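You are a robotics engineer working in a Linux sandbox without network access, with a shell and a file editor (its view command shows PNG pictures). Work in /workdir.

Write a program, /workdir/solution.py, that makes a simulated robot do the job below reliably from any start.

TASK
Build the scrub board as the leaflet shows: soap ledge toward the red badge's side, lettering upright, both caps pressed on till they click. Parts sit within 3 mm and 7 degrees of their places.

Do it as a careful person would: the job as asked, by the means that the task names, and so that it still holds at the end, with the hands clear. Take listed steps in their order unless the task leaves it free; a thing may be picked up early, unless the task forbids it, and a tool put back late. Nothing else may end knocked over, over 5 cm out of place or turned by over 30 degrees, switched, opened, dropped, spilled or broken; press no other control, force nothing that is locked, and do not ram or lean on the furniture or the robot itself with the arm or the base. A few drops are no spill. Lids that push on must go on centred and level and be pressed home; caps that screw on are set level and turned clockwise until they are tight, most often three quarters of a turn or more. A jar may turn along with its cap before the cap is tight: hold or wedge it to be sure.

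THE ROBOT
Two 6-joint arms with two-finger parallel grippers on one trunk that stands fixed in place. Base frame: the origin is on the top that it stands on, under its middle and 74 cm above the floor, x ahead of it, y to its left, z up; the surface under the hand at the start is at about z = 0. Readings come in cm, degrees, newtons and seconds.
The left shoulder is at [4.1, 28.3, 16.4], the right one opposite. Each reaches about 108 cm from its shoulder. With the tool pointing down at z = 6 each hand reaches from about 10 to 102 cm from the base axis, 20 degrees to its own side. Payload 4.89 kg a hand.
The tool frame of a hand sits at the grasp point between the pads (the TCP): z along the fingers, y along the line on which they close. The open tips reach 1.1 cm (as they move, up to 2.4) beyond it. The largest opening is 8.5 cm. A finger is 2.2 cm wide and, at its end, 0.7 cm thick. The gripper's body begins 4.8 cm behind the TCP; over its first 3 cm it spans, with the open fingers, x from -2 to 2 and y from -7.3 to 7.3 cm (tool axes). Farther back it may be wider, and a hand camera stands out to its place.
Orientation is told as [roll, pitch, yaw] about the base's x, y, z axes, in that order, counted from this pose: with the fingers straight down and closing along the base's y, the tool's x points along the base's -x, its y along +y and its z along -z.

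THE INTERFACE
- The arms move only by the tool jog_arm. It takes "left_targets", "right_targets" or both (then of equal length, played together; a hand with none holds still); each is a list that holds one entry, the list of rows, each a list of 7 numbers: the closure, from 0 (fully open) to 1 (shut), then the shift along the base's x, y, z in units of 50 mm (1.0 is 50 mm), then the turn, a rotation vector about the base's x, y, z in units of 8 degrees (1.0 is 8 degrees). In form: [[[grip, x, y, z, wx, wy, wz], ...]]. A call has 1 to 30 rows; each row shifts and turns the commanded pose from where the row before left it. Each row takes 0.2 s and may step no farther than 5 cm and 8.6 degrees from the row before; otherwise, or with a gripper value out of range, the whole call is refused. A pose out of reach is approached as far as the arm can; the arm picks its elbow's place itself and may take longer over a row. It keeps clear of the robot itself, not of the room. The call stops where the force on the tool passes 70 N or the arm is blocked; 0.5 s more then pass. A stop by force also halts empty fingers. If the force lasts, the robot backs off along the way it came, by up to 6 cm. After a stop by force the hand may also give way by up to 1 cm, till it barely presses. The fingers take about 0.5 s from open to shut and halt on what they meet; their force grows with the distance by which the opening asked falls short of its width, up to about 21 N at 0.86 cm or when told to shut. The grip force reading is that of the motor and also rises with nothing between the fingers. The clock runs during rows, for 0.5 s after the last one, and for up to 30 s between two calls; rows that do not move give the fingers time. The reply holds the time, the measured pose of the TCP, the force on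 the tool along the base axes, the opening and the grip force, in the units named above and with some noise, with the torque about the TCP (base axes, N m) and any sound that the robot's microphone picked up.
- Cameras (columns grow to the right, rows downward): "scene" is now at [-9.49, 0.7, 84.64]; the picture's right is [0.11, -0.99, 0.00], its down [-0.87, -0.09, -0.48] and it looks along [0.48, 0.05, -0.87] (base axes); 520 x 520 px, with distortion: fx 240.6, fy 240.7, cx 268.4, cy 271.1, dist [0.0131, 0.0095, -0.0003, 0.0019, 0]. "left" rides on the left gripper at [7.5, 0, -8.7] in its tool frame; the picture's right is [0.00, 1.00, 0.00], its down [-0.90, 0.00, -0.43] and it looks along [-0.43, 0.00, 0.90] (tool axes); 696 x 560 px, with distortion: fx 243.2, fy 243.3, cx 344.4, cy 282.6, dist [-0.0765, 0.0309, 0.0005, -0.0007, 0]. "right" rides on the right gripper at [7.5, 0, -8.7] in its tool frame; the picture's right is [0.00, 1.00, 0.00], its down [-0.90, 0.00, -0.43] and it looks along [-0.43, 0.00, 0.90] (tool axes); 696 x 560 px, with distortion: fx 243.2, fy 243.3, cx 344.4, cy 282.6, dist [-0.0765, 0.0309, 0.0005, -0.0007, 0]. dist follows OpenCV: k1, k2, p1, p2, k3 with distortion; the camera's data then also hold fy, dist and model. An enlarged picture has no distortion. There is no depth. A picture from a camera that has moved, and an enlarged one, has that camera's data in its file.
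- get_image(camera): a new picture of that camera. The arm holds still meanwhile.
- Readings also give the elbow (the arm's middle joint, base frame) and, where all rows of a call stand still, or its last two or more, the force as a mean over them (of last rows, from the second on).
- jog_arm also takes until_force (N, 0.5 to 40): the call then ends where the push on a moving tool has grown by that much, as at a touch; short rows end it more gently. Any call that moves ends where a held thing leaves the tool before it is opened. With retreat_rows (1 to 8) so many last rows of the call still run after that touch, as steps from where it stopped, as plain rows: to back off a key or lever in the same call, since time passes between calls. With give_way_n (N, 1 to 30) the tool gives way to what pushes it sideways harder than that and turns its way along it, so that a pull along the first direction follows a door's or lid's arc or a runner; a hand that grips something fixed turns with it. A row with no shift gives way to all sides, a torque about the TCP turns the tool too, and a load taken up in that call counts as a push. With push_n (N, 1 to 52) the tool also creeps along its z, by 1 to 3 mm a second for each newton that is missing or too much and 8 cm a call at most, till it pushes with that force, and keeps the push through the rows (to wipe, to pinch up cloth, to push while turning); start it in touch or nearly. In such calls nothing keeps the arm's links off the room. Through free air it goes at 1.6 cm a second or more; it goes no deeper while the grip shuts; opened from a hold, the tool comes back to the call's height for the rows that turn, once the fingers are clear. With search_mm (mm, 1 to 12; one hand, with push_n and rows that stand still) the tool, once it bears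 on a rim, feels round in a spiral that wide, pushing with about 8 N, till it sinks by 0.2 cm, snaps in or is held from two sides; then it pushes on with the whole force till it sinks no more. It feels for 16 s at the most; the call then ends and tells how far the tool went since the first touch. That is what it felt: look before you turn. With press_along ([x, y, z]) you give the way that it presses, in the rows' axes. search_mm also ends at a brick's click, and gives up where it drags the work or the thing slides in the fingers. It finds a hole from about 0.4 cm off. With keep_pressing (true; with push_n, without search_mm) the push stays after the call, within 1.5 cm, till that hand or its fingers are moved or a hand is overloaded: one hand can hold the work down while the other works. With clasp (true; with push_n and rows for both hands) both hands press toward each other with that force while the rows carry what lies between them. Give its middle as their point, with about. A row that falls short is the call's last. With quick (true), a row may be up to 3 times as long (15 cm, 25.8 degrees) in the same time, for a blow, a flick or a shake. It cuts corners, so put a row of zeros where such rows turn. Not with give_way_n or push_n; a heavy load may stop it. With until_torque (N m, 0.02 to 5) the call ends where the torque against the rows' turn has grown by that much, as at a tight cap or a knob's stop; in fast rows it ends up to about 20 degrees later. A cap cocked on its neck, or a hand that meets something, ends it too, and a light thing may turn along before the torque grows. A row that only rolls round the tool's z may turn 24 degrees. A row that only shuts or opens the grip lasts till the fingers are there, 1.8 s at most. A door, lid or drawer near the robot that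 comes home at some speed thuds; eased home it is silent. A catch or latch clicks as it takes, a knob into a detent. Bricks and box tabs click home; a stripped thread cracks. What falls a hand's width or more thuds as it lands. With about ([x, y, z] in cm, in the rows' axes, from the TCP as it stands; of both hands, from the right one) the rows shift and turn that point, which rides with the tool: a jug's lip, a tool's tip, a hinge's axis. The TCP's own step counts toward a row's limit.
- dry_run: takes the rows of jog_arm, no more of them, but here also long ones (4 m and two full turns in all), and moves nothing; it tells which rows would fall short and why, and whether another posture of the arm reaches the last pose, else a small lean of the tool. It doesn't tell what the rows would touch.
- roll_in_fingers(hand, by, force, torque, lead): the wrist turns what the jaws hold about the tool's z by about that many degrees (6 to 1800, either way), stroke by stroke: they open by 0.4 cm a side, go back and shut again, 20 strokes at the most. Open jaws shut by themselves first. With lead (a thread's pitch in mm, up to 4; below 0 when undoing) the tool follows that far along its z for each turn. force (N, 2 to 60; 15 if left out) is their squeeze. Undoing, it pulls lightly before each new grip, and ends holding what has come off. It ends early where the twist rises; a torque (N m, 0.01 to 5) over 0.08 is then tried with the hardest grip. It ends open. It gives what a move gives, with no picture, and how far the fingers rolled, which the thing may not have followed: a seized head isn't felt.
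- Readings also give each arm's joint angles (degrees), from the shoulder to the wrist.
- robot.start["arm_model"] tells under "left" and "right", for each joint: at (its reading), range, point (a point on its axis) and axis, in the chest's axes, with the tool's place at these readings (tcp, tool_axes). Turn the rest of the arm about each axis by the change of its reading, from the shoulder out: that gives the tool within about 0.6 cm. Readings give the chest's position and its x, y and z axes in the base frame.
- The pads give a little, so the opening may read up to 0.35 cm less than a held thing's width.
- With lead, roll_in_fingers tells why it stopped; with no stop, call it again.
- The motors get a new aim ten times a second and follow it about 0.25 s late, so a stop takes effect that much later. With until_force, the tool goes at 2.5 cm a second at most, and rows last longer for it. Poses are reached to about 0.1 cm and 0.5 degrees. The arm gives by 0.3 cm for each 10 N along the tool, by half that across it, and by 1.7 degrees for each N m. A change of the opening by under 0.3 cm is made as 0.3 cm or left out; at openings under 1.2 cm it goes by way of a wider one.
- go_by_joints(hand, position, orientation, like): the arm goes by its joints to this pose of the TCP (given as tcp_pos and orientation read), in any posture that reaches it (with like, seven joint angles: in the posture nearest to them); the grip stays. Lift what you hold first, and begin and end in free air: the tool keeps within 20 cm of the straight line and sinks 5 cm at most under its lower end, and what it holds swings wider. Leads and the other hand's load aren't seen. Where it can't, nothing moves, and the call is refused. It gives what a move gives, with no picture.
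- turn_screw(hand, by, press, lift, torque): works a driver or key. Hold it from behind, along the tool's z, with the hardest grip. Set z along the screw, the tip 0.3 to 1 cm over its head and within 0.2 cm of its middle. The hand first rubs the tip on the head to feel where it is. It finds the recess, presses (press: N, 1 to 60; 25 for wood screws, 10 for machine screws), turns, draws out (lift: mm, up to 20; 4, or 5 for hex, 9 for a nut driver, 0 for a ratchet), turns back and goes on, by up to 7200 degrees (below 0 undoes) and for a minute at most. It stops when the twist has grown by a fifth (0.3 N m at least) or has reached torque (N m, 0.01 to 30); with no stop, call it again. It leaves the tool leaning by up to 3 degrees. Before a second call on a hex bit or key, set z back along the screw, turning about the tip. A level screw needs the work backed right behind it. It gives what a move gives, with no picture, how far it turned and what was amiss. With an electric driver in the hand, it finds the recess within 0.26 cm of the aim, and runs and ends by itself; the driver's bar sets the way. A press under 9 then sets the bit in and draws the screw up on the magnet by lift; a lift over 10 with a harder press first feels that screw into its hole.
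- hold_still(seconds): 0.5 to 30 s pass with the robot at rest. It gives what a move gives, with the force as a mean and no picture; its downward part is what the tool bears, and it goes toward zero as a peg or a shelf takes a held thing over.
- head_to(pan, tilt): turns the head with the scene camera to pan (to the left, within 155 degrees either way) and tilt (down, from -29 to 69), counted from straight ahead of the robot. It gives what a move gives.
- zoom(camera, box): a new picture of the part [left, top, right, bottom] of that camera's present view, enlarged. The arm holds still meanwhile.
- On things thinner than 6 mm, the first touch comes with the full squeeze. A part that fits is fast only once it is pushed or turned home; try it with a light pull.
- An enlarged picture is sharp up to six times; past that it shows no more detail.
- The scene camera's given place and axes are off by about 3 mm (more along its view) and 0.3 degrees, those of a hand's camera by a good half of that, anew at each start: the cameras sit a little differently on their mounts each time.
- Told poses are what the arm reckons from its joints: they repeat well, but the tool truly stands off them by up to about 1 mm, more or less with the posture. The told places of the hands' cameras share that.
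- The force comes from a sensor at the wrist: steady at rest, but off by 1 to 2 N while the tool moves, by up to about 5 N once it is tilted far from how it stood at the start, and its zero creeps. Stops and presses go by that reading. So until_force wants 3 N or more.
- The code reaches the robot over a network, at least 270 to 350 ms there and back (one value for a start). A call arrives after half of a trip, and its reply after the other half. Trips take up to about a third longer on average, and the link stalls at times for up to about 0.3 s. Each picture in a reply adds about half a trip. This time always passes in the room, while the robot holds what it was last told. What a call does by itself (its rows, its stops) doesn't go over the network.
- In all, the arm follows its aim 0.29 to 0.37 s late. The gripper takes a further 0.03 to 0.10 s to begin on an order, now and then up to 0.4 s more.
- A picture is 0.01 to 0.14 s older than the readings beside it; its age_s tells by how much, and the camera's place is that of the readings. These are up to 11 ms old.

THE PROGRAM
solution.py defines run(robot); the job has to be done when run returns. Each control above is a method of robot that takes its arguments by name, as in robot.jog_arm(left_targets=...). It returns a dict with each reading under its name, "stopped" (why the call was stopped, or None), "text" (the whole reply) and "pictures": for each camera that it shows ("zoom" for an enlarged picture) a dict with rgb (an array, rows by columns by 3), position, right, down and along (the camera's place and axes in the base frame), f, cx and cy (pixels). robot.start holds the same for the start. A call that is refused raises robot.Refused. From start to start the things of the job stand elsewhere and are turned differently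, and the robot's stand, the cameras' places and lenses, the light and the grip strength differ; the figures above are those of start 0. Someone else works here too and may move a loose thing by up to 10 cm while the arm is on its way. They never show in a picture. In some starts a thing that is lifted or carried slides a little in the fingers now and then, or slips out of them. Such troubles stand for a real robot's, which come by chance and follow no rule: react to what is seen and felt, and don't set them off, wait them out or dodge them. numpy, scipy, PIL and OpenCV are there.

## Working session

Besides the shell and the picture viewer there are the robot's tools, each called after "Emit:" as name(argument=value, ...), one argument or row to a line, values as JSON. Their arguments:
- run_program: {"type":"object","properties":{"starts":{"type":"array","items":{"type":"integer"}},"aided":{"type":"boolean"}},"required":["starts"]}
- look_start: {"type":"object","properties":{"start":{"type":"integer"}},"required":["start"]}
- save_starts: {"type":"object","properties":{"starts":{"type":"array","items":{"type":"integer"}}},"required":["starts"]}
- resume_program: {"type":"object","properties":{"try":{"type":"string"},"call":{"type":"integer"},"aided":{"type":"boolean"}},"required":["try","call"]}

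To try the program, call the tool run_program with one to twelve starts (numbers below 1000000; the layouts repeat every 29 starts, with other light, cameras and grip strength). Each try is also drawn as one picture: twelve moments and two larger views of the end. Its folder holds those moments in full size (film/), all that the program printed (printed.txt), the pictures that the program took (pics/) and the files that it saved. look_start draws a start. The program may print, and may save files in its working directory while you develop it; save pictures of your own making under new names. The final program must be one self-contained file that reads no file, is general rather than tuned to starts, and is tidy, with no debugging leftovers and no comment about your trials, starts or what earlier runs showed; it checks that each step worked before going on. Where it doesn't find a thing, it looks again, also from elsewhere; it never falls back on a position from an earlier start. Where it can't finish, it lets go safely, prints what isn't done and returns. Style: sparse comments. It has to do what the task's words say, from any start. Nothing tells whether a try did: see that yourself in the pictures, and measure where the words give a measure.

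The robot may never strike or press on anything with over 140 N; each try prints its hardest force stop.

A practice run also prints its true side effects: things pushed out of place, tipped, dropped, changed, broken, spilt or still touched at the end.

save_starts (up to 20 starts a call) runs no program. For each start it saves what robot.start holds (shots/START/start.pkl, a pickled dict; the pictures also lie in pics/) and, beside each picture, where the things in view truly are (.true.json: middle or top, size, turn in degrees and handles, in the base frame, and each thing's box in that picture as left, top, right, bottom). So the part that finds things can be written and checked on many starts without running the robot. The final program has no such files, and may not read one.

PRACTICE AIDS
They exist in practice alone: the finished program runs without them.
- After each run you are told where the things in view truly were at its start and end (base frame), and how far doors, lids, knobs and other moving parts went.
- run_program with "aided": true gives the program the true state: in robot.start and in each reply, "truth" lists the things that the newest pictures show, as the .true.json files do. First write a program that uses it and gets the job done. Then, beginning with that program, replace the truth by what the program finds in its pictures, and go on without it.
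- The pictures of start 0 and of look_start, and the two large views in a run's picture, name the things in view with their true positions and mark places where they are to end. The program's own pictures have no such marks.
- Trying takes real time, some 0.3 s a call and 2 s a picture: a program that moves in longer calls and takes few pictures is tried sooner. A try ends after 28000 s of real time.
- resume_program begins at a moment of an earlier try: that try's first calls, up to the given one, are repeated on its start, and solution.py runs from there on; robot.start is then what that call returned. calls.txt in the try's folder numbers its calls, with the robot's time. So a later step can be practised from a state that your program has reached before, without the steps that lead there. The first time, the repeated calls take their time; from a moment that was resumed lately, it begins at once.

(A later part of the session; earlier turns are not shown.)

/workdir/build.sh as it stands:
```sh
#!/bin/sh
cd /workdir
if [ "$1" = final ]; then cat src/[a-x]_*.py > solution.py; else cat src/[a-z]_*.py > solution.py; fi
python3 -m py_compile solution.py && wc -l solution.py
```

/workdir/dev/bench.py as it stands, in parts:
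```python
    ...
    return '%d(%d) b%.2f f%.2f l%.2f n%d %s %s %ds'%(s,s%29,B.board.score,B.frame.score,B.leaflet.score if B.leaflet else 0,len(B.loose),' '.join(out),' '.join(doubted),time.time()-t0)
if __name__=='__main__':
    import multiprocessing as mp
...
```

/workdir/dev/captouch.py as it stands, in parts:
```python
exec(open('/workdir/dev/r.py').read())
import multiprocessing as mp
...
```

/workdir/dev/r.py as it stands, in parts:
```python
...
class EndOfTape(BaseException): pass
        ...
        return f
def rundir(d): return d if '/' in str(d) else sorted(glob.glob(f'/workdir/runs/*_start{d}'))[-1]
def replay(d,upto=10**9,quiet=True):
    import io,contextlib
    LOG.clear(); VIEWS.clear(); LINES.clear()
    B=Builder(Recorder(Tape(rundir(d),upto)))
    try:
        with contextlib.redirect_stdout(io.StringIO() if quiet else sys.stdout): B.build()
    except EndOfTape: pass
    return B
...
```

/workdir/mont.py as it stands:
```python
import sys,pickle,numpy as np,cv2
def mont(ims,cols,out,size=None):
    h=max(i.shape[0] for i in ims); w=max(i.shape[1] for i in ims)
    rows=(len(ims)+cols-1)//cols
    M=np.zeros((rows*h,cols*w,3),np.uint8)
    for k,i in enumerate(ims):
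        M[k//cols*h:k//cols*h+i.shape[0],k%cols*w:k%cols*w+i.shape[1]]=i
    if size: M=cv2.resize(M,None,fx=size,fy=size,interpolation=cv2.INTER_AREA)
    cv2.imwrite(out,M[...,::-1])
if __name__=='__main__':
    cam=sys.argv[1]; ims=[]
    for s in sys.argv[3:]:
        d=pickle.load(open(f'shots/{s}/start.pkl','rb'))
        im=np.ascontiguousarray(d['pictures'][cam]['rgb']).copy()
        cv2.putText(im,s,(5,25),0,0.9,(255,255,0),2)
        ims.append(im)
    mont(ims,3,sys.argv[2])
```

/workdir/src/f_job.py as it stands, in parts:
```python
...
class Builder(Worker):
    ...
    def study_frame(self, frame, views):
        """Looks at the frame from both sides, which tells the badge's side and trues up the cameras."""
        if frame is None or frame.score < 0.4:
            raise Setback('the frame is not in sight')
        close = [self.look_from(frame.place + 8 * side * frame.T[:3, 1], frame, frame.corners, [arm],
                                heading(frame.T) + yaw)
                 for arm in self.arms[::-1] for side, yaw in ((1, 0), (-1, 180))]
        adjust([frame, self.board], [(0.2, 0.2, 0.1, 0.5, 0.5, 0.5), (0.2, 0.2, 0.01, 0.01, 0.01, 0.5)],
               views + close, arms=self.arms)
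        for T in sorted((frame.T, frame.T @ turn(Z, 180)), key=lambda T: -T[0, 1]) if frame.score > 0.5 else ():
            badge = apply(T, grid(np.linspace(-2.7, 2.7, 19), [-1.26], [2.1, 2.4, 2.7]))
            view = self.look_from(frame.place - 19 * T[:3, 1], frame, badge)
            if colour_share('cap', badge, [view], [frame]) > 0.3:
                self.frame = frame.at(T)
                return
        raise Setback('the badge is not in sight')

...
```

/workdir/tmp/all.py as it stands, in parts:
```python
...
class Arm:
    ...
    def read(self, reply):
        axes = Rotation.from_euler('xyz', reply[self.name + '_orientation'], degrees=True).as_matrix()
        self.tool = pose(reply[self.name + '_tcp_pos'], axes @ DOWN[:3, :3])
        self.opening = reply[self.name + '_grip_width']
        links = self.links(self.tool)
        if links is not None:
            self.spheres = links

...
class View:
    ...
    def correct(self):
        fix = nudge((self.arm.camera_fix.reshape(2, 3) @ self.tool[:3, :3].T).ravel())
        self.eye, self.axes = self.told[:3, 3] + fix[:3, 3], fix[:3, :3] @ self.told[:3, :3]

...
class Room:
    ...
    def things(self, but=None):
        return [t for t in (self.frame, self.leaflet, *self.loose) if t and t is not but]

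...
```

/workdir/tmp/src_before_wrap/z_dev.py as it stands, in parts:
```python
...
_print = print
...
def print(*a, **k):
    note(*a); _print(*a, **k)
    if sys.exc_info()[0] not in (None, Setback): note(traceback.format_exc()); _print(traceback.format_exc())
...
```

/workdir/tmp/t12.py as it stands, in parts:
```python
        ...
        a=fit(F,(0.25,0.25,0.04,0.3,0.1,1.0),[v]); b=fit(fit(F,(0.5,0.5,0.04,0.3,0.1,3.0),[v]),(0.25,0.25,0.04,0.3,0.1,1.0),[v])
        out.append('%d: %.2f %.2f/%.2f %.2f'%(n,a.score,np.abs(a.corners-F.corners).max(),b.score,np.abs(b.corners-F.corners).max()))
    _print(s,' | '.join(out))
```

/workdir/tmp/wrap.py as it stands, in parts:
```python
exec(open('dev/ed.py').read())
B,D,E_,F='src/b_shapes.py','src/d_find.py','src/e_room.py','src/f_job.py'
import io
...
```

```bash
cd /workdir; cat > dev/calib.py <<'E'
exec(open('/workdir/dev/r.py').read())
_ad=adjust
OUT=[]
def adjust(things,doubts,views,others=(),arms=(),**k):
    if not arms: return _ad(things,doubts,views,others,arms,**k)
    T0=[t.T for t in things]
    def reset():
        for t,T in zip(things,T0): t.T=T
        for a in arms: a.camera_fix=np.zeros(6)
        for v in views: v.correct()
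    def rep(): OUT.append('%.2f/%.2f'%(things[0].score,things[1].score))
    _ad(things,doubts,views,others,arms); rep()
    _ad(things,doubts,views,others,arms); rep()
    reset(); _ad(things,doubts,views,others,arms,shares=(1.5,1.5,1,1,0.7,0.5,0.35,0.2,0.1,0.05,0)); rep()
    reset(); _ad(things,doubts,views,others,arms,shares=(1,1,1,0.7,0.7,0.5,0.5,0.35,0.2,0.1,0.05,0)); rep()
    raise EndOfTape()
def one(d):
    OUT.clear(); replay(d,upto=90); return d.split('start')[-1]+' '+' '.join(OUT)
if __name__=='__main__':
    import multiprocessing as mp
    ds=[d for a in sys.argv[1:] for d in sorted(glob.glob('/workdir/runs/'+a))]
    with mp.Pool(2) as p:
        for r in p.imap(one,ds): _print(r)
E
time python3 dev/calib.py '028*' '023*' '022*' | paste - -
```

```text
1000 0.83/0.78 0.83/0.78 0.83/0.78 0.83/0.78	1001 0.77/0.73 0.77/0.73 0.78/0.73 0.78/0.73
1002 0.76/0.75 0.76/0.75 0.76/0.75 0.76/0.75	1003 0.60/0.59 0.73/0.65 0.76/0.67 0.76/0.67
1004 0.71/0.69 0.71/0.69 0.71/0.69 0.71/0.69	1005 0.76/0.72 0.76/0.72 0.76/0.72 0.76/0.72
1006 0.80/0.84 0.80/0.84 0.80/0.84 0.80/0.84	1007 0.79/0.77 0.79/0.77 0.79/0.77 0.79/0.77
1008 0.81/0.79 0.81/0.79 0.81/0.79 0.81/0.79	1009 0.77/0.75 0.77/0.74 0.77/0.74 0.77/0.74
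1010 0.77/0.77 0.77/0.77 0.77/0.77 0.77/0.77	1011 0.83/0.81 0.83/0.81 0.83/0.81 0.83/0.81
449 0.82/0.76 0.83/0.76 0.82/0.76 0.82/0.76	457 0.75/0.76 0.75/0.76 0.75/0.76 0.75/0.76
493 0.77/0.75 0.77/0.75 0.77/0.75 0.77/0.75	494 0.80/0.76 0.80/0.76 0.80/0.76 0.80/0.76
495 0.81/0.77 0.81/0.77 0.81/0.77 0.81/0.77	496 0.79/0.76 0.79/0.76 0.79/0.76 0.79/0.76
499 0.80/0.76 0.80/0.76 0.80/0.76 0.80/0.76	502 0.76/0.73 0.76/0.73 0.76/0.72 0.76/0.73
506 0.78/0.77 0.78/0.77 0.78/0.77 0.78/0.77	510 0.80/0.67 0.80/0.67 0.80/0.67 0.80/0.67
513 0.78/0.83 0.78/0.82 0.78/0.82 0.78/0.83	521 0.77/0.74 0.77/0.74 0.77/0.74 0.77/0.74
443 0.79/0.73 0.79/0.73 0.79/0.73 0.79/0.73	447 0.75/0.73 0.75/0.73 0.75/0.73 0.75/0.73
449 0.83/0.76 0.83/0.76 0.83/0.76 0.83/0.76	450 0.80/0.77 0.80/0.77 0.80/0.77 0.80/0.77
451 0.78/0.76 0.78/0.76 0.78/0.76 0.78/0.76	453 0.77/0.71 0.77/0.70 0.77/0.71 0.77/0.71
454 0.79/0.72 0.79/0.72 0.79/0.72 0.79/0.72	457 0.76/0.78 0.76/0.77 0.76/0.78 0.76/0.77
458 0.81/0.79 0.81/0.79 0.81/0.79 0.81/0.79	460 0.74/0.73 0.74/0.73 0.74/0.73 0.74/0.73
461 0.80/0.78 0.80/0.78 0.80/0.78 0.80/0.78	462 0.79/0.74 0.79/0.74 0.79/0.74 0.79/0.74
real	3m23.616s
user	6m34.588s
sys	0m3.837s
```

```bash
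cd /workdir; python3 - <<'E'
f='src/f_job.py'; s=open(f).read()
a="views + close, arms=self.arms)"
assert s.count(a)==1
open(f,'w').write(s.replace(a,"views + close, arms=self.arms, shares=(1.5, 1.5, 1, 1, 0.7, 0.5, 0.35, 0.2, 0.1, 0.05, 0))"))
E
./build.sh final; grep -n -E "open\(|pickle|truth|DEV|import " solution.py; md5sum solution.py; cp solution.py tmp/final_1.py
```

```text
1842 solution.py
5:import collections
6:import contextlib
7:import copy
8:import functools
9:import itertools
10:import math
12:import cv2
13:import numpy as np
14:from scipy.spatial.transform import Rotation
e4536e5837035c49ceb611115bb538fe  solution.py
```

Emit:
run_program(
  starts=[1012,1013,1014,1015,1016,1017,1018,1019,1020,1021,1022,1023],
)

```text
start 1012: the program ran to its end; ended at 967 s after 395 calls; force stops 0; side effects: none; picture: runs/029_start1012/film.png
truly, at the start (base frame, cm): scrub board frame middle [37.1, 3.0, 14.0], turned -90.0 degrees; zinc slat middle [26.1, 26.6, 1.9], turned 98.0 degrees; zinc slat middle [31.9, -19.2, 1.9], turned -90.0 degrees; zinc slat middle [37.1, 25.2, 1.9], turned -90.0 degrees; zinc slat middle [26.3, -19.2, 1.9], turned -90.0 degrees; wooden slat middle [31.7, 25.2, 1.9], turned -90.0 degrees; wooden slat middle [37.5, -19.2, 1.9], turned -90.0 degrees; wooden slat middle [42.7, 29.8, 1.9], turned -105.0 degrees; soap ledge middle [45.4, -19.2, 1.9], turned -90.0 degrees; head panel middle [54.3, 28.4, 0.6], turned -96.0 degrees; crown rail middle [26.1, 3.0, 1.6], turned -90.0 degrees; dowel cap middle [31.5, 6.0, 2.0], turned -90.0 degrees; dowel cap middle [49.7, -8.5, 2.0], turned -167.0 degrees; scrubber parts board middle [37.1, 3.0, 0.9], turned -90.0 degrees; scrap tray middle [60.0, 20.5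, 70.4], turned -90.0 degrees; filter board middle [60.0, -2.0, 68.5], turned -90.0 degrees
truly, at the end (base frame, cm): scrub board frame middle [37.1, 3.0, 14.0], turned -90.0 degrees; zinc slat middle [37.1, 3.0, 11.5], turned 90.0 degrees; zinc slat middle [37.1, 3.0, 5.5], turned -90.0 degrees; zinc slat middle [37.1, 3.0, 7.5], turned 90.0 degrees; zinc slat middle [37.1, 3.0, 9.5], turned -90.0 degrees; wooden slat middle [37.1, 3.0, 15.5], turned -90.0 degrees; wooden slat middle [37.1, 3.0, 13.5], turned -90.0 degrees; wooden slat middle [37.1, 3.0, 17.5], turned 90.0 degrees; soap ledge middle [36.0, 2.9, 19.4], turned -90.0 degrees; head panel middle [37.1, 3.0, 22.1], turned 90.0 degrees; crown rail middle [37.1, 3.1, 25.2], turned -90.0 degrees; dowel cap middle [37.1, 12.1, 27.0], turned -105.0 degrees; dowel cap middle [37.1, -6.2, 27.0], turned -166.0 degrees; folded orange t-shirt middle [35.1, 64.0, 3.1], turned -89.0 degrees; folded orange t-shirt middle [36.1, 64.4, 1.0], turned -91.0 degrees; scrub board leaflet middle [63.7, -27.5, 13.3], turned -89.0 degrees
The scrub board is built.

start 1013: the program ran to its end; ended at 1029 s after 430 calls; force stops 0; side effects: none; picture: runs/029_start1013/film.png
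truly, at the start (base frame, cm): scrub board frame middle [37.1, 3.0, 14.0], turned -90.0 degrees; zinc slat middle [16.9, 31.5, 1.0], turned -125.0 degrees; zinc slat middle [31.9, -19.2, 1.9], turned -90.0 degrees; zinc slat middle [37.1, 25.2, 1.9], turned -90.0 degrees; zinc slat middle [26.3, -19.2, 1.9], turned -90.0 degrees; wooden slat middle [30.5, 32.2, 1.9], turned 74.0 degrees; wooden slat middle [37.5, -19.2, 1.9], turned -90.0 degrees; wooden slat middle [41.2, 29.9, 1.9], turned 95.0 degrees; soap ledge middle [45.4, -19.2, 1.9], turned -90.0 degrees; head panel middle [46.6, 5.7, 3.1], turned -93.0 degrees; crown rail middle [16.1, -6.9, 1.2], turned -50.0 degrees; dowel cap middle [31.5, 6.0, 2.0], turned -90.0 degrees; dowel cap middle [31.5, 0.0, 2.0], turned -90.0 degrees; scrubber parts board middle [37.1, 3.0, 0.9], turned -90.0 degrees; scrub board leaflet middle [64.4, -30.0, 13.3], turned -90.0 degrees
truly, at the end (base frame, cm): scrub board frame middle [37.1, 3.0, 14.0], turned -90.0 degrees; zinc slat middle [37.1, 3.0, 11.5], turned -90.0 degrees; zinc slat middle [37.1, 2.9, 5.5], turned -90.0 degrees; zinc slat middle [37.1, 3.0, 9.5], turned -90.0 degrees; zinc slat middle [37.1, 3.0, 7.5], turned -90.0 degrees; wooden slat middle [37.1, 3.0, 13.5], turned -90.0 degrees; wooden slat middle [37.1, 3.0, 17.5], turned -90.0 degrees; wooden slat middle [37.1, 3.0, 15.5], turned 90.0 degrees; soap ledge middle [36.0, 3.0, 19.4], turned -90.0 degrees; head panel middle [37.1, 3.0, 22.1], turned -90.0 degrees; crown rail middle [37.1, 3.1, 25.2], turned -90.0 degrees; dowel cap middle [37.1, 12.1, 27.0], turned -98.0 degrees; dowel cap middle [37.1, -6.2, 27.0], turned -88.0 degrees; folded orange t-shirt middle [35.1, 64.0, 3.1], turned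 -89.0 degrees; folded orange t-shirt middle [36.1, 64.4, 1.0], turned -91.0 degrees; scrub board leaflet middle [64.4, -30.0, 13.3], turned -90.0 degrees
Step 9: no panel can be picked up.
The scrub board is built.

start 1014: the program ran to its end; ended at 887 s after 364 calls; force stops 0; side effects: none; picture: runs/029_start1014/film.png
truly, at the start (base frame, cm): scrub board frame middle [37.1, 3.0, 14.0], turned -90.0 degrees; zinc slat middle [25.8, 30.4, 1.9], turned 66.0 degrees; zinc slat middle [31.9, -19.2, 1.9], turned -90.0 degrees; zinc slat middle [37.1, 25.2, 1.9], turned -90.0 degrees; zinc slat middle [26.3, -19.2, 1.9], turned -90.0 degrees; wooden slat middle [31.7, 25.2, 1.9], turned -90.0 degrees; wooden slat middle [37.5, -19.2, 1.9], turned -90.0 degrees; wooden slat middle [42.7, 27.5, 1.9], turned -96.0 degrees; soap ledge middle [45.4, -19.2, 1.9], turned -90.0 degrees; head panel middle [48.1, 25.2, 3.1], turned -90.0 degrees; crown rail middle [18.2, -4.9, 0.7], turned -83.0 degrees; dowel cap middle [27.3, 3.8, 2.0], turned -92.0 degrees; dowel cap middle [47.9, 3.5, 2.0], turned 3.0 degrees; scrub board leaflet middle [64.0, -27.7, 13.3], turned -90.0 degrees; filter board middle [60.0, -2.0, 68.5], turned -90.0 degrees; scrubber parts board middle [37.1, 3.0, 0.9], turned -90.0 degrees
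truly, at the end (base frame, cm): scrub board frame middle [37.1, 3.0, 14.0], turned -90.0 degrees; zinc slat middle [37.1, 3.0, 11.5], turned 90.0 degrees; zinc slat middle [37.1, 3.0, 7.5], turned -90.0 degrees; zinc slat middle [37.1, 3.0, 9.5], turned -90.0 degrees; zinc slat middle [37.1, 3.0, 5.5], turned -90.0 degrees; wooden slat middle [37.1, 3.0, 15.5], turned -90.0 degrees; wooden slat middle [37.1, 3.0, 13.5], turned -90.0 degrees; wooden slat middle [37.1, 3.0, 17.5], turned 90.0 degrees; soap ledge middle [36.0, 3.1, 19.4], turned -90.0 degrees; head panel middle [37.1, 3.0, 22.1], turned -90.0 degrees; crown rail middle [37.1, 3.0, 25.2], turned -90.0 degrees; dowel cap middle [37.1, 12.1, 27.0], turned -92.0 degrees; dowel cap middle [37.1, -6.2, 27.0], turned 3.0 degrees; folded orange t-shirt middle [35.1, 64.0, 3.1], turned -89.0 degrees; folded orange t-shirt middle [36.1, 64.4, 1.0], turned -91.0 degrees; scrub board leaflet middle [64.0, -27.7, 13.3], turned -90.0 degrees
The scrub board is built.

start 1015: the program ran to its end; ended at 893 s after 374 calls; force stops 0; side effects: none; picture: runs/029_start1015/film.png
truly, at the start (base frame, cm): scrub board frame middle [37.1, 3.0, 14.0], turned -90.0 degrees; zinc slat middle [17.3, 17.4, 1.0], turned -92.0 degrees; zinc slat middle [31.9, -19.2, 1.9], turned -90.0 degrees; zinc slat middle [37.1, 25.2, 1.9], turned -90.0 degrees; zinc slat middle [26.3, -19.2, 1.9], turned -90.0 degrees; wooden slat middle [31.0, 30.8, 1.9], turned 63.0 degrees; wooden slat middle [37.5, -19.2, 1.9], turned -90.0 degrees; wooden slat middle [42.5, 25.2, 1.9], turned -90.0 degrees; soap ledge middle [45.4, -19.2, 1.9], turned -90.0 degrees; head panel middle [48.1, 25.2, 3.1], turned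 -90.0 degrees; crown rail middle [19.4, -1.3, 1.3], turned -44.0 degrees; dowel cap middle [45.9, 2.4, 2.0], turned -104.0 degrees; dowel cap middle [52.0, 4.7, 1.4], turned 43.0 degrees; filter board middle [60.0, -2.0, 68.5], turned -90.0 degrees; scrap tray middle [60.0, 20.5, 70.4], turned -90.0 degrees; scrub board leaflet middle [63.3, -32.9, 13.3], turned -92.0 degrees
truly, at the end (base frame, cm): scrub board frame middle [37.1, 3.0, 14.0], turned -90.0 degrees; zinc slat middle [37.1, 3.1, 11.5], turned -90.0 degrees; zinc slat middle [37.1, 3.0, 7.5], turned -90.0 degrees; zinc slat middle [37.1, 3.0, 9.5], turned -90.0 degrees; zinc slat middle [37.1, 3.0, 5.5], turned -90.0 degrees; wooden slat middle [37.1, 3.0, 13.5], turned -90.0 degrees; wooden slat middle [37.0, 3.0, 15.5], turned -90.0 degrees; wooden slat middle [37.1, 3.0, 17.5], turned -90.0 degrees; soap ledge middle [36.0, 3.0, 19.4], turned -90.0 degrees; head panel middle [37.1, 3.0, 22.1], turned -90.0 degrees; crown rail middle [37.1, 3.0, 25.2], turned -90.0 degrees; dowel cap middle [37.1, -6.2, 27.0], turned -105.0 degrees; dowel cap middle [37.1, 12.1, 27.0], turned 8.0 degrees; folded orange t-shirt middle [35.1, 64.0, 3.1], turned -89.0 degrees; scrub board leaflet middle [63.3, -32.9, 13.3], turned -92.0 degrees; folded orange t-shirt middle [36.1, 64.4, 1.0], turned -91.0 degrees
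The scrub board is built.

start 1016: the program ran to its end; ended at 931 s after 383 calls; force stops 0; side effects: none; picture: runs/029_start1016/film.png
truly, at the start (base frame, cm): scrub board frame middle [37.1, 13.0, 14.0], turned -90.0 degrees; zinc slat middle [24.7, 41.7, 1.9], turned -74.0 degrees; zinc slat middle [31.9, -9.2, 1.9], turned -90.0 degrees; zinc slat middle [37.1, 35.2, 1.9], turned -90.0 degrees; zinc slat middle [26.3, -9.2, 1.9], turned -90.0 degrees; wooden slat middle [33.1, 44.5, 1.9], turned -92.0 degrees; wooden slat middle [37.5, -9.2, 1.9], turned -90.0 degrees; wooden slat middle [42.5, 35.2, 1.9], turned -90.0 degrees; soap ledge middle [45.4, -9.2, 1.9], turned -90.0 degrees; head panel middle [54.5, 31.2, 1.1], turned 108.0 degrees; crown rail middle [26.1, 13.0, 1.6], turned -90.0 degrees; dowel cap middle [48.8, 9.8, 2.0], turned 24.0 degrees; dowel cap middle [48.9, 14.7, 2.0], turned 56.0 degrees; scrub board leaflet middle [62.5, -12.7, 13.3], turned -91.0 degrees; filter board middle [60.0, 8.0, 68.5], turned -90.0 degrees; scrubber parts board middle [37.1, 13.0, 0.9], turned -90.0 degrees
truly, at the end (base frame, cm): scrub board frame middle [37.1, 13.0, 14.0], turned -90.0 degrees; zinc slat middle [37.1, 12.9, 11.5], turned -90.0 degrees; zinc slat middle [37.1, 12.9, 7.5], turned -90.0 degrees; zinc slat middle [37.1, 13.0, 9.5], turned -90.0 degrees; zinc slat middle [37.1, 13.0, 5.5], turned -90.0 degrees; wooden slat middle [37.1, 13.0, 15.5], turned 90.0 degrees; wooden slat middle [37.1, 13.0, 17.5], turned -90.0 degrees; wooden slat middle [37.1, 13.0, 13.5], turned 90.0 degrees; soap ledge middle [35.9, 13.0, 19.4], turned -90.0 degrees; head panel middle [37.1, 13.1, 22.1], turned -90.0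 degrees; crown rail middle [37.1, 13.0, 25.2], turned -90.0 degrees; dowel cap middle [37.1, 3.8, 27.0], turned 38.0 degrees; dowel cap middle [37.1, 22.1, 27.0], turned 101.0 degrees; folded orange t-shirt middle [35.1, 74.0, 3.1], turned -89.0 degrees; folded orange t-shirt middle [36.1, 74.4, 1.0], turned -91.0 degrees
The scrub board is built.

start 1017: the program ran to its end; ended at 976 s after 422 calls; force stops 0; side effects: none; picture: runs/029_start1017/film.png
truly, at the start (base frame, cm): scrub board frame middle [37.1, 8.0, 14.0], turned -90.0 degrees; zinc slat middle [19.4, 23.6, 1.0], turned 85.0 degrees; zinc slat middle [31.9, -14.2, 1.9], turned -90.0 degrees; zinc slat middle [37.1, 30.2, 1.9], turned -90.0 degrees; zinc slat middle [26.3, -14.2, 1.9], turned -90.0 degrees; wooden slat middle [30.1, 38.9, 1.9], turned -63.0 degrees; wooden slat middle [37.5, -14.2, 1.9], turned -90.0 degrees; wooden slat middle [50.5, 10.2, 1.9], turned 129.0 degrees; soap ledge middle [45.4, -14.2, 1.9], turned -90.0 degrees; head panel middle [46.6, 34.8, 3.1], turned -32.0 degrees; crown rail middle [26.1, 8.0, 1.6], turned -90.0 degrees; dowel cap middle [31.5, 11.0, 2.0], turned -90.0 degrees; dowel cap middle [31.5, 5.0, 2.0], turned -90.0 degrees; scrubber parts board middle [37.1, 8.0, 0.9], turned -90.0 degrees; scrub board leaflet middle [64.1, -21.6, 13.3], turned -91.0 degrees
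truly, at the end (base frame, cm): scrub board frame middle [37.1, 8.0, 14.0], turned -90.0 degrees; zinc slat middle [37.1, 7.9, 11.5], turned 90.0 degrees; zinc slat middle [37.0, 8.0, 9.5], turned -90.0 degrees; zinc slat middle [37.1, 7.9, 7.5], turned -90.0 degrees; zinc slat middle [37.1, 8.0, 5.5], turned -90.0 degrees; wooden slat middle [37.1, 8.0, 17.5], turned -90.0 degrees; wooden slat middle [37.1, 8.0, 15.5], turned -90.0 degrees; wooden slat middle [37.1, 8.0, 13.5], turned 90.0 degrees; soap ledge middle [35.9, 8.0, 19.4], turned -90.0 degrees; head panel middle [37.1, 7.9, 22.1], turned -90.0 degrees; crown rail middle [37.1, 7.9, 25.2], turned 90.0 degrees; dowel cap middle [37.1, -1.2, 27.0], turned -90.0 degrees; dowel cap middle [37.1, 17.1, 27.0], turned -91.0 degrees; folded orange t-shirt middle [36.1, 69.4, 1.0], turned -91.0 degrees; scrub board leaflet middle [64.1, -21.6, 13.3], turned -91.0 degrees; black peg middle [60.7, 64.0, 0.8], turned -82.0 degrees
Step 10: the frame is no longer where it was.
The scrub board is built.

start 1018: the program ran to its end; ended at 1128 s after 440 calls; force stops 0; side effects: none; picture: runs/029_start1018/film.png
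truly, at the start (base frame, cm): scrub board frame middle [37.4, 3.3, 14.0], turned -90.0 degrees; zinc slat middle [13.4, 28.5, 1.0], turned 8.0 degrees; zinc slat middle [32.1, -18.9, 1.9], turned -90.0 degrees; zinc slat middle [37.6, 25.5, 1.9], turned -90.0 degrees; zinc slat middle [26.5, -18.9, 1.9], turned -90.0 degrees; wooden slat middle [32.2, 25.5, 1.9], turned -90.0 degrees; wooden slat middle [37.7, -18.9, 1.9], turned -90.0 degrees; wooden slat middle [43.0, 25.4, 1.9], turned -90.0 degrees; soap ledge middle [45.6, -19.0, 1.9], turned -90.0 degrees; head panel middle [45.8, 29.4, 3.1], turned 90.0 degrees; crown rail middle [15.7, -6.9, 0.7], turned -101.0 degrees; dowel cap middle [54.7, 8.6, 1.1], turned 73.0 degrees; dowel cap middle [50.5, 13.0, 2.0], turned -66.0 degrees; scrub board leaflet middle [64.0, -28.8, 13.3], turned -93.0 degrees; scrubber parts board middle [37.4, 3.3, 0.9], turned -90.0 degrees
truly, at the end (base frame, cm): scrub board frame middle [37.4, 3.3, 14.0], turned -90.0 degrees; zinc slat middle [37.4, 3.3, 11.5], turned -90.0 degrees; zinc slat middle [37.4, 3.3, 7.5], turned -90.0 degrees; zinc slat middle [37.4, 3.2, 5.5], turned -91.0 degrees; zinc slat middle [37.4, 3.3, 9.5], turned -90.0 degrees; wooden slat middle [37.4, 3.2, 15.5], turned -90.0 degrees; wooden slat middle [37.4, 3.2, 13.5], turned -90.0 degrees; wooden slat middle [37.4, 3.2, 17.5], turned -90.0 degrees; soap ledge middle [36.2, 3.2, 19.4], turned -90.0 degrees; head panel middle [37.4, 3.2, 22.1], turned -91.0 degrees; crown rail middle [37.5, 3.3, 25.2], turned -90.0 degrees; dowel cap middle [37.4, -5.9, 27.1], turned 31.0 degrees; dowel cap middle [37.5, 12.4, 27.0], turned -82.0 degrees; folded orange t-shirt middle [35.1, 64.0, 3.1], turned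 -89.0 degrees; folded orange t-shirt middle [36.1, 64.4, 1.0], turned -91.0 degrees; scrub board leaflet middle [64.0, -28.8, 13.3], turned -93.0 degrees
The scrub board is built.

start 1019: the program ran to its end; ended at 901 s after 367 calls; force stops 0; side effects: none; picture: runs/029_start1019/film.png
truly, at the start (base frame, cm): scrub board frame middle [37.1, 3.0, 14.0], turned -90.0 degrees; zinc slat middle [17.0, 22.8, 1.0], turned 103.0 degrees; zinc slat middle [31.9, -19.2, 1.9], turned -90.0 degrees; zinc slat middle [37.4, 27.2, 1.9], turned -96.0 degrees; zinc slat middle [26.3, -19.2, 1.9], turned -90.0 degrees; wooden slat middle [31.7, 25.2, 1.9], turned -90.0 degrees; wooden slat middle [37.5, -19.2, 1.9], turned -90.0 degrees; wooden slat middle [51.3, 21.4, 1.8], turned -2.0 degrees; soap ledge middle [45.4, -19.2, 1.9], turned -90.0 degrees; head panel middle [47.4, 10.6, 3.1], turned -105.0 degrees; crown rail middle [17.2, -10.0, 0.7], turned -101.0 degrees; dowel cap middle [26.4, 7.0, 2.0], turned 30.0 degrees; dowel cap middle [31.5, 0.0, 2.0], turned -90.0 degrees; scrap tray middle [60.0, 20.5, 70.4], turned -90.0 degrees; filter board middle [60.0, -2.0, 68.5], turned -90.0 degrees; filter head middle [60.0, -2.0, 77.2], turned -90.0 degrees
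truly, at the end (base frame, cm): scrub board frame middle [37.1, 3.0, 14.0], turned -90.0 degrees; zinc slat middle [37.1, 3.1, 11.5], turned 90.0 degrees; zinc slat middle [37.1, 3.0, 5.5], turned -90.0 degrees; zinc slat middle [37.1, 3.0, 9.5], turned 90.0 degrees; zinc slat middle [37.1, 3.1, 7.5], turned -90.0 degrees; wooden slat middle [37.1, 3.0, 13.5], turned -90.0 degrees; soap ledge middle [35.9, 3.0, 19.4], turned -90.0 degrees; head panel middle [37.1, 3.0, 22.1], turned -90.0 degrees; crown rail middle [37.1, 3.1, 25.2], turned -90.0 degrees; dowel cap middle [37.1, 12.1, 27.0], turned 46.0 degrees; dowel cap middle [37.1, -6.2, 27.0], turned -89.0 degrees; folded orange t-shirt middle [35.1, 64.0, 3.1], turned -89.0 degrees; folded orange t-shirt middle [36.1, 64.4, 1.0], turned -91.0 degrees; scrub board leaflet middle [63.1, -30.9, 13.3], turned -87.0 degrees; black peg middle [60.7, 59.0, 0.8], turned -82.0 degrees; teal peg middle [60.7, 65.5, 0.8], turned -96.0 degrees
The scrub board is built.

start 1020: the program ran to its end; ended at 1109 s after 455 calls; force stops 0; side effects: none; picture: runs/029_start1020/film.png
truly, at the start (base frame, cm): scrub board frame middle [28.2, 1.3, 14.0], turned 2.0 degrees; zinc slat middle [18.3, 31.3, 1.9], turned 98.0 degrees; zinc slat middle [25.7, -17.8, 1.9], turned -90.0 degrees; zinc slat middle [30.6, 26.6, 1.9], turned -90.0 degrees; zinc slat middle [20.1, -17.8, 1.9], turned -90.0 degrees; wooden slat middle [25.1, 29.0, 1.9], turned 88.0 degrees; wooden slat middle [31.3, -17.8, 1.9], turned -90.0 degrees; wooden slat middle [36.3, 19.5, 1.9], turned 91.0 degrees; soap ledge middle [39.2, -17.7, 1.9], turned -90.0 degrees; head panel middle [41.6, 26.7, 3.1], turned -90.0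 degrees; crown rail middle [13.0, -1.6, 0.7], turned -89.0 degrees; dowel cap middle [41.5, 14.6, 2.0], turned -170.0 degrees; dowel cap middle [41.4, 9.4, 2.0], turned -166.0 degrees; scrub board leaflet middle [57.6, -32.9, 13.3], turned -85.0 degrees; filter board middle [55.0, -2.0, 68.5], turned -90.0 degrees; black peg middle [55.7, 59.0, 0.8], turned -82.0 degrees
truly, at the end (base frame, cm): scrub board frame middle [28.2, 1.3, 14.0], turned 2.0 degrees; zinc slat middle [28.2, 1.3, 9.5], turned 2.0 degrees; zinc slat middle [28.1, 1.3, 7.5], turned -178.0 degrees; zinc slat middle [28.1, 1.3, 11.5], turned 2.0 degrees; zinc slat middle [28.2, 1.3, 5.5], turned -178.0 degrees; wooden slat middle [28.1, 1.2, 15.5], turned -178.0 degrees; wooden slat middle [28.2, 1.3, 13.5], turned -178.0 degrees; wooden slat middle [28.1, 1.3, 17.5], turned -177.0 degrees; soap ledge middle [28.2, 0.1, 19.4], turned 2.0 degrees; head panel middle [28.2, 1.3, 22.1], turned 2.0 degrees; crown rail middle [28.2, 1.3, 25.2], turned 2.0 degrees; dowel cap middle [19.0, 0.9, 27.0], turned 148.0 degrees; dowel cap middle [37.3, 1.7, 27.0], turned 166.0 degrees; scrub board leaflet middle [57.6, -32.9, 13.3], turned -85.0 degrees; black peg middle [55.7, 59.0, 0.8], turned -82.0 degrees
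Step 3: the zinc slipped out.
The scrub board is built.

start 1021: the program ran to its end; ended at 3253 s after 1184 calls; force stops 0; side effects: none; picture: runs/029_start1021/film.png
truly, at the start (base frame, cm): scrub board frame middle [32.1, 3.0, 14.0], turned -90.0 degrees; zinc slat middle [12.4, 18.6, 1.5], turned -173.0 degrees; zinc slat middle [26.9, -19.2, 1.9], turned -90.0 degrees; zinc slat middle [32.1, 25.2, 1.9], turned -90.0 degrees; zinc slat middle [21.3, -19.2, 1.9], turned -90.0 degrees; wooden slat middle [24.6, 31.1, 1.9], turned 98.0 degrees; wooden slat middle [32.5, -19.2, 1.9], turned -90.0 degrees; wooden slat middle [47.2, 28.1, 1.0], turned -92.0 degrees; soap ledge middle [40.4, -19.2, 1.9], turned -90.0 degrees; head panel middle [43.1, 25.2, 3.1], turned -90.0 degrees; crown rail middle [11.1, -3.9, 0.7], turned -102.0 degrees; dowel cap middle [43.0, 9.7, 2.0], turned -102.0 degrees; dowel cap middle [35.8, 28.3, 2.0], turned -28.0 degrees; scrubber parts board middle [32.1, 3.0, 0.9], turned -90.0 degrees; scrub board leaflet middle [58.4, -30.4, 13.3], turned -87.0 degrees
truly, at the end (base frame, cm): scrub board frame middle [32.1, 3.0, 14.0], turned -90.0 degrees; zinc slat middle [32.1, 3.1, 11.5], turned 90.0 degrees; zinc slat middle [32.1, 3.0, 7.5], turned -90.0 degrees; zinc slat middle [32.1, 3.0, 9.5], turned -90.0 degrees; zinc slat middle [32.1, 3.1, 5.5], turned -90.0 degrees; wooden slat middle [32.1, 2.9, 15.5], turned 90.0 degrees; wooden slat middle [32.1, 3.1, 13.5], turned -90.0 degrees; wooden slat middle [37.0, 2.8, 3.3], turned -91.0 degrees; soap ledge middle [31.8, -36.7, 1.0], turned -180.0 degrees; head panel middle [43.1, 25.2, 3.1], turned -90.0 degrees; crown rail middle [11.1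, -3.9, 0.7], turned -102.0 degrees; dowel cap middle [26.0, -22.9, 2.0], turned 123.0 degrees; dowel cap middle [35.8, 28.3, 2.0], turned -28.0 degrees; scrub board leaflet middle [58.4, -30.4, 13.3], turned -87.0 degrees; folded orange t-shirt middle [30.1, 64.0, 3.1], turned -89.0 degrees; folded orange t-shirt middle [31.1, 64.4, 1.0], turned -91.0 degrees
Step 7: the wood slipped out.
Step 7: no wood can be picked up.
Step 7: no wood can be picked up.
Step 7: no wood can be picked up.
Step 7: no wood can be picked up.
Step 7: no wood can be picked up.
Step 7: no wood can be picked up.
Step 7: no wood can be picked up.
Step 7: no wood can be picked up.
Step 7: no wood can be picked up.
Step 7: no wood can be picked up.
Step 7: no wood can be picked up.
Step 7: no wood can be picked up.
Step 7: no wood can be picked up.
Step 7: no wood can be picked up.
Step 7: no wood can be picked up.
Step 7: no wood can be picked up.
Step 7: no wood can be picked up.
Step 7: no wood can be picked up.
Step 7: no wood can be picked up.
Not done: wood, ledge, panel, rail, cap, cap

start 1022: the program ran to its end; ended at 1047 s after 429 calls; force stops 0; side effects: none; picture: runs/029_start1022/film.png
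truly, at the start (base frame, cm): scrub board frame middle [37.1, 3.0, 14.0], turned -90.0 degrees; zinc slat middle [23.1, 32.7, 1.8], turned 124.0 degrees; zinc slat middle [31.9, -19.2, 1.9], turned -90.0 degrees; zinc slat middle [36.1, 27.4, 1.9], turned -100.0 degrees; zinc slat middle [26.3, -19.2, 1.9], turned -90.0 degrees; wooden slat middle [31.7, 25.2, 1.9], turned -90.0 degrees; wooden slat middle [37.5, -19.2, 1.9], turned -90.0 degrees; wooden slat middle [41.9, 28.9, 1.9], turned -97.0 degrees; soap ledge middle [45.4, -19.2, 1.9], turned -90.0 degrees; head panel middle [51.5, 22.1, 3.0], turned -44.0 degrees; crown rail middle [21.4, -1.9, 1.2], turned -84.0 degrees; dowel cap middle [31.5, 6.0, 2.0], turned -90.0 degrees; dowel cap middle [48.7, -7.3, 2.0], turned 8.0 degrees; scrub board leaflet middle [63.7, -16.0, 13.3], turned -90.0 degrees; scrubber parts board middle [37.1, 3.0, 0.9], turned -90.0 degrees
truly, at the end (base frame, cm): scrub board frame middle [37.1, 3.0, 14.0], turned -90.0 degrees; zinc slat middle [37.1, 3.1, 11.5], turned 90.0 degrees; zinc slat middle [37.1, 3.0, 5.5], turned -90.0 degrees; zinc slat middle [37.1, 3.1, 9.5], turned 90.0 degrees; zinc slat middle [37.1, 3.1, 7.5], turned -90.0 degrees; wooden slat middle [37.1, 3.1, 17.5], turned -90.0 degrees; wooden slat middle [37.1, 3.0, 15.5], turned -90.0 degrees; wooden slat middle [37.1, 3.1, 13.5], turned 90.0 degrees; soap ledge middle [36.0, 2.9, 19.4], turned -90.0 degrees; head panel middle [37.1, 2.9, 22.1], turned -90.0 degrees; crown rail middle [37.1, 3.0, 25.2], turned -90.0 degrees; dowel cap middle [37.1, -6.1, 27.0], turned -91.0 degrees; dowel cap middle [37.1, 12.2, 27.0], turned 34.0 degrees
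Step 10: the rail slipped out.
The scrub board is built.

start 1023: the program ran to its end; ended at 1000 s after 408 calls; force stops 0; side effects: none; picture: runs/029_start1023/film.png
truly, at the start (base frame, cm): scrub board frame middle [37.1, 3.0, 14.0], turned -90.0 degrees; zinc slat middle [19.5, 28.5, 1.6], turned -19.0 degrees; zinc slat middle [31.9, -19.2, 1.9], turned -90.0 degrees; zinc slat middle [37.1, 25.2, 1.9], turned -90.0 degrees; zinc slat middle [26.3, -19.2, 1.9], turned -90.0 degrees; wooden slat middle [31.7, 25.2, 1.9], turned -90.0 degrees; wooden slat middle [37.5, -19.2, 1.9], turned -90.0 degrees; wooden slat middle [42.5, 25.2, 1.9], turned -90.0 degrees; soap ledge middle [45.4, -19.2, 1.9], turned -90.0 degrees; head panel middle [50.0, 16.8, 3.1], turned -104.0 degrees; crown rail middle [26.1, 3.0, 1.6], turned -90.0 degrees; dowel cap middle [46.2, 3.4, 2.0], turned 142.0 degrees; dowel cap middle [52.4, -11.3, 1.1], turned 104.0 degrees; filter board middle [60.0, -2.0, 68.5], turned -90.0 degrees; scrubber parts board middle [37.1, 3.0, 0.9], turned -90.0 degrees; clogged cartridge middle [60.1, -22.1, 72.8], turned -69.0 degrees
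truly, at the end (base frame, cm): scrub board frame middle [37.1, 3.0, 14.0], turned -90.0 degrees; zinc slat middle [37.1, 3.0, 11.5], turned -90.0 degrees; zinc slat middle [37.1, 3.0, 7.5], turned -90.0 degrees; zinc slat middle [37.1, 3.1, 9.5], turned -90.0 degrees; zinc slat middle [37.1, 3.0, 5.5], turned -90.0 degrees; wooden slat middle [37.1, 3.0, 17.5], turned -90.0 degrees; wooden slat middle [37.1, 3.0, 15.5], turned -90.0 degrees; wooden slat middle [37.1, 3.0, 13.5], turned -90.0 degrees; soap ledge middle [36.0, 3.0, 19.4], turned -90.0 degrees; head panel middle [37.1, 2.9, 22.1], turned -90.0 degrees; crown rail middle [37.2, 3.1, 25.2], turned 90.0 degrees; dowel cap middle [37.1, -6.1, 27.0], turned 141.0 degrees; dowel cap middle [37.1, 12.2, 27.0], turned -70.0 degrees; folded orange t-shirt middle [35.1, 64.0, 3.1], turned -89.0 degrees; folded orange t-shirt middle [36.1, 64.4, 1.0], turned -91.0 degrees; scrub board leaflet middle [64.3, -28.5, 13.3], turned -88.0 degrees
The scrub board is built.
```

```bash
cd /workdir; d=runs/029_start1021; grep -n -i -E "left the tool|thud" $d/calls.txt | head; sed -n 1,3p $d/calls.txt | cut -c1-200; ls $d; ls $d/pics | wc -l; python3 - <<'E'
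import cv2
a=cv2.imread('/workdir/runs/029_start1021/film.png'); print(a.shape)
cv2.imwrite('/workdir/tmp/a.png',a[600:])
E
```

```text
1 1.2 s jog_arm
2 5.2 s jog_arm
3 8.1 s jog_arm
calls.txt
film
film.png
pics
printed.txt
solution.py
1066
(1000, 1280, 3)
```

View /workdir/tmp/a.png

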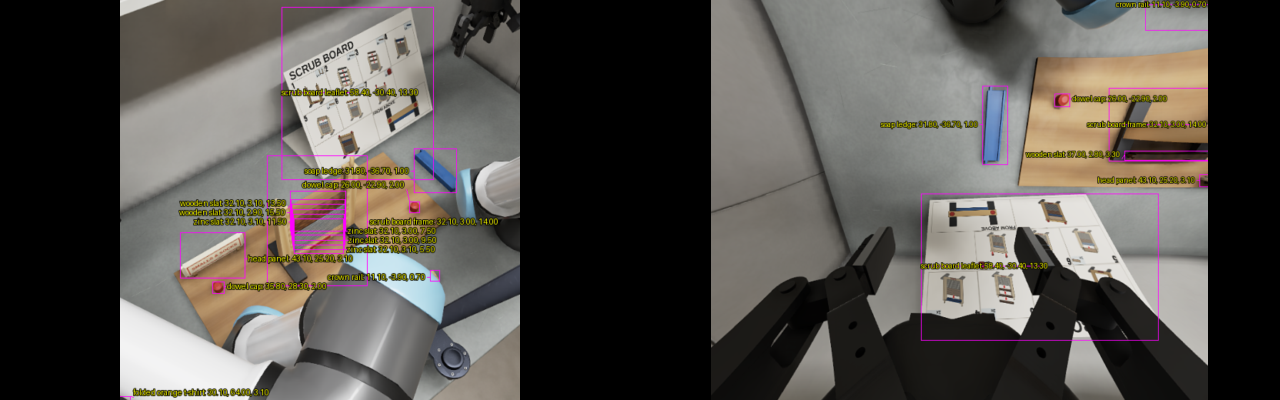

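```bash
cd /workdir; d=runs/029_start1021; ls $d/pics | grep png | sed -n '95,175p' | tr '\n' ' '; cat $d/pics/$(ls $d/pics | grep json | sed -n 120p) | tr -d ' \n' | cut -c1-600; echo; awk '{print $4}' $d/calls.txt | sed -n '240,420p' | cut -c1 | tr -d '\n'; echo; cat dev/v.py
```

```text
1122_left.png 1124_left.png 1126_left.png 1128_left.png 1130_left.png 1133_right.png 1135_right.png 1137_right.png 1139_right.png 1141_right.png 1143_right.png 1146_right.png 1148_right.png 1151_zoom.png 1153_zoom.png 1155_zoom.png 1157_zoom.png 1159_zoom.png 115_zoom.png 1161_zoom.png 1163_left.png 1165_left.png 1167_left.png 1169_left.png 1171_left.png 1173_left.png 1175_left.png 1177_left.png 1180_right.png 1182_right.png 1184_right.png 1186_right.png 1188_right.png 118_zoom.png 1190_right.png 1192_right.png 1194_right.png 1198_zoom.png 1200_zoom.png 1202_zoom.png 1204_zoom.png 1206_zoom.png 1208_zoom.png 120_zoom.png 1210_left.png 1212_left.png 1214_left.png 1216_left.png 1218_left.png 1220_left.png 1222_left.png 1224_left.png 1227_right.png 1229_right.png 122_right.png 1231_right.png 1233_right.png 1235_right.png 1237_right.png 1239_right.png 1241_right.png 1244_zoom.png 1246_zoom.png 1248_zoom.png 1250_zoom.png 1252_zoom.png 1254_zoom.png 128_right.png 130_right.png 134_right.png 135_zoom.png 137_right.png 138_zoom.png 145_zoom.png 149_zoom.png 151_zoom.png 153_left.png 159_left.png 161_left.png 164_left.png 165_zoom.png {"position":[51.87,29.5,42.32],"right":[1.0,0.0044,0.0037],"down":[0.0024,-0.9044,0.4267],"along":[0.0052,-0.4267,-0.9044],"f":243.2,"cx":344.4,"cy":282.6,"fy":243.3,"dist":[-0.0765,0.0309,0.0005,-0.0007,0],"model":"radial","age_s":0.018}

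gjgjgjgjgjgjgjgjjgjgjgjgjgjgjgjgjzjzjjzjzjzjzjzjzjzjzjzjjgjjjjgjjjjjjjjzjzjjzjzjgjjjjgjjjjjjjzjzjgjgjgjgjgjgjgjgjjgjgjgjgjgjgjgjgjjzjzjzjzjzjzjgjgjgjgjgjgjgjgjjgjgjgjgjgjgjgjgjjzjzj
import pickle,glob,time,sys,json,os
src=''.join(open(f).read() for f in sorted(glob.glob('/workdir/src/[a-x]_*.py')))
open('/workdir/tmp/all.py','w').write(src)
exec(compile(src,'/workdir/tmp/all.py','exec'))
np.set_printoptions(precision=2,suppress=True,linewidth=170)
from mont import mont
def overlay(v,things,scale=1,others=(),crop=None):
    im=cv2.resize(v.rgb,None,fx=scale,fy=scale,interpolation=cv2.INTER_CUBIC) if scale!=1 else v.rgb.copy()
    allp=[]
    for t in things:
        bl=v.blockers; v.blockers=[b for b in bl if b.kind!=t.kind]
        e=visible_edges(t,v,[o for o in (*others,*things) if o is not t]); v.blockers=bl
        if not len(e): continue
        P=(v.project(apply(t.T,e[:,:3]))+0.5)*scale-0.5; allp.append(P)
        for p in P: cv2.circle(im,tuple(np.round(p*16).astype(int)),int(16*1.0),(0,255,255) if v.rgb[int(p[1]/scale),int(p[0]/scale)].mean()<130 else (255,0,255),-1,cv2.LINE_AA,4)
    if crop and allp:
        P=np.vstack(allp); a=np.maximum(P.min(0)-crop,0).astype(int); b=(P.max(0)+crop).astype(int); im=im[a[1]:b[1],a[0]:b[0]]
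    return np.ascontiguousarray(im)
def show(T): return '(%.2f %.2f %.2f) ypr %s'%(*T[:3,3],Rotation.from_matrix(T[:3,:3]).as_euler('ZYX',degrees=True).round(1))
KIND={'scrub board frame':'frame','scrub board leaflet':'leaflet','scrubber parts board':'board','dowel cap':'cap','wooden slat':'wood','zinc slat':'zinc','soap ledge':'ledge','head panel':'panel','crown rail':'rail'}
def truth_of(start,extra=()):
    th={}
    for s in (start%29,start%29+29):
        for f in glob.glob(f'/workdir/shots/{s}/pics/000_*.true.json'):
            for t in json.load(open(f))['things']: th[(t['name'],tuple(t['centre']))]=t
    for t in extra:
        if not any(k[0]==t['name'] and np.linalg.norm(np.subtract(k[1],t['centre']))<0.5 for k in th): th[(t['name'],tuple(t['centre']))]=t
    out=[]
    for t in th.values():
        if t['name'] in KIND and not any(o['name']==t['name'] and np.linalg.norm(np.subtract(o['centre'],t['centre']))<0.5 for o in out): out.append(dict(t,kind=KIND[t['name']]))
    return out
def true_room(s):
    st=pickle.load(open(f'/workdir/shots/{s%29}/start.pkl','rb')); R=Room(st); tr=truth_of(s,json.load(open(f'/workdir/tmp/truth{s%29}.json')) if os.path.exists(f'/workdir/tmp/truth{s%29}.json') else ())
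    one=lambda k:next((t for t in tr if t['kind']==k),None)
    f=one('frame'); b=one('board') or dict(centre=apply(flat(*one('ledge')['centre'],one('ledge')['yaw']),[-22.2,-8.3,0]),yaw=one('ledge')['yaw']); l=one('leaflet')
    R.board=Thing('board',flat(*b['centre'][:2],0,b['yaw']))
    T=flat(*f['centre'][:2],0,f['yaw']); a,c=floor_height(R.board,apply(T,[[-8.8,0,0],[8.8,0,0]]))
    R.frame=Thing('frame',at_height(T,(a+c)/2)@turn(Y,math.degrees((a-c)/17.6)),frame_shape(0))
    lc=(*l['centre'][:2],l['yaw']) if l else (b['centre'][0]+27,b['centre'][1]-31,-90)
    R.leaflet=Thing('leaflet',flat(lc[0],lc[1],0.45,lc[2])@shift(0,-9.65,0)@turn(X,-30))
    for t in tr:
        if t['kind']=='cap': R.loose.append(Thing('cap',flat(*t['centre'],t['yaw'])@turn(X,t['tilt'])))
        elif t['kind'] in LIES: R.loose.append(resting(t['kind'],*t['centre'][:2],t['yaw'],90 if t['tilt']>60 else 0,R.board))
    for a in R.arms: a.tool=a.aim=a.home; a.spheres=a.links(a.home)
    return R
def topview(R,extra=(),S=7):
    im=np.full((int(75*S),int(100*S),3),235,np.uint8)
    px=lambda P:np.column_stack([(52-P[:,1])*S,(68-P[:,0])*S]).astype(np.int32)
    col=dict(board=(220,190,140),frame=(150,110,40),zinc=(130,130,140),wood=(110,60,30),ledge=(40,70,200),panel=(255,255,255),rail=(240,230,160),cap=(220,20,20),leaflet=(200,200,255),fixtures=(90,90,90),hand=(0,160,0))
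    for t in [R.board,R.fixtures,*R.things(),*extra]:
        for b in t.shape.boxes:
            if t.kind=='fixtures' and b[0,2]>50: continue
            h=cv2.convexHull(px(apply(t.T,grid(*b.T))))
            if t.kind!='hand': cv2.fillConvexPoly(im,h,col[t.kind])
            cv2.polylines(im,[h],True,(0,0,0) if t.kind!='hand' else col['hand'],1)
    for a in R.arms: cv2.circle(im,tuple(px(a.base[None])[0]),int(6.4*S),(60,60,60),-1)
    return im
```

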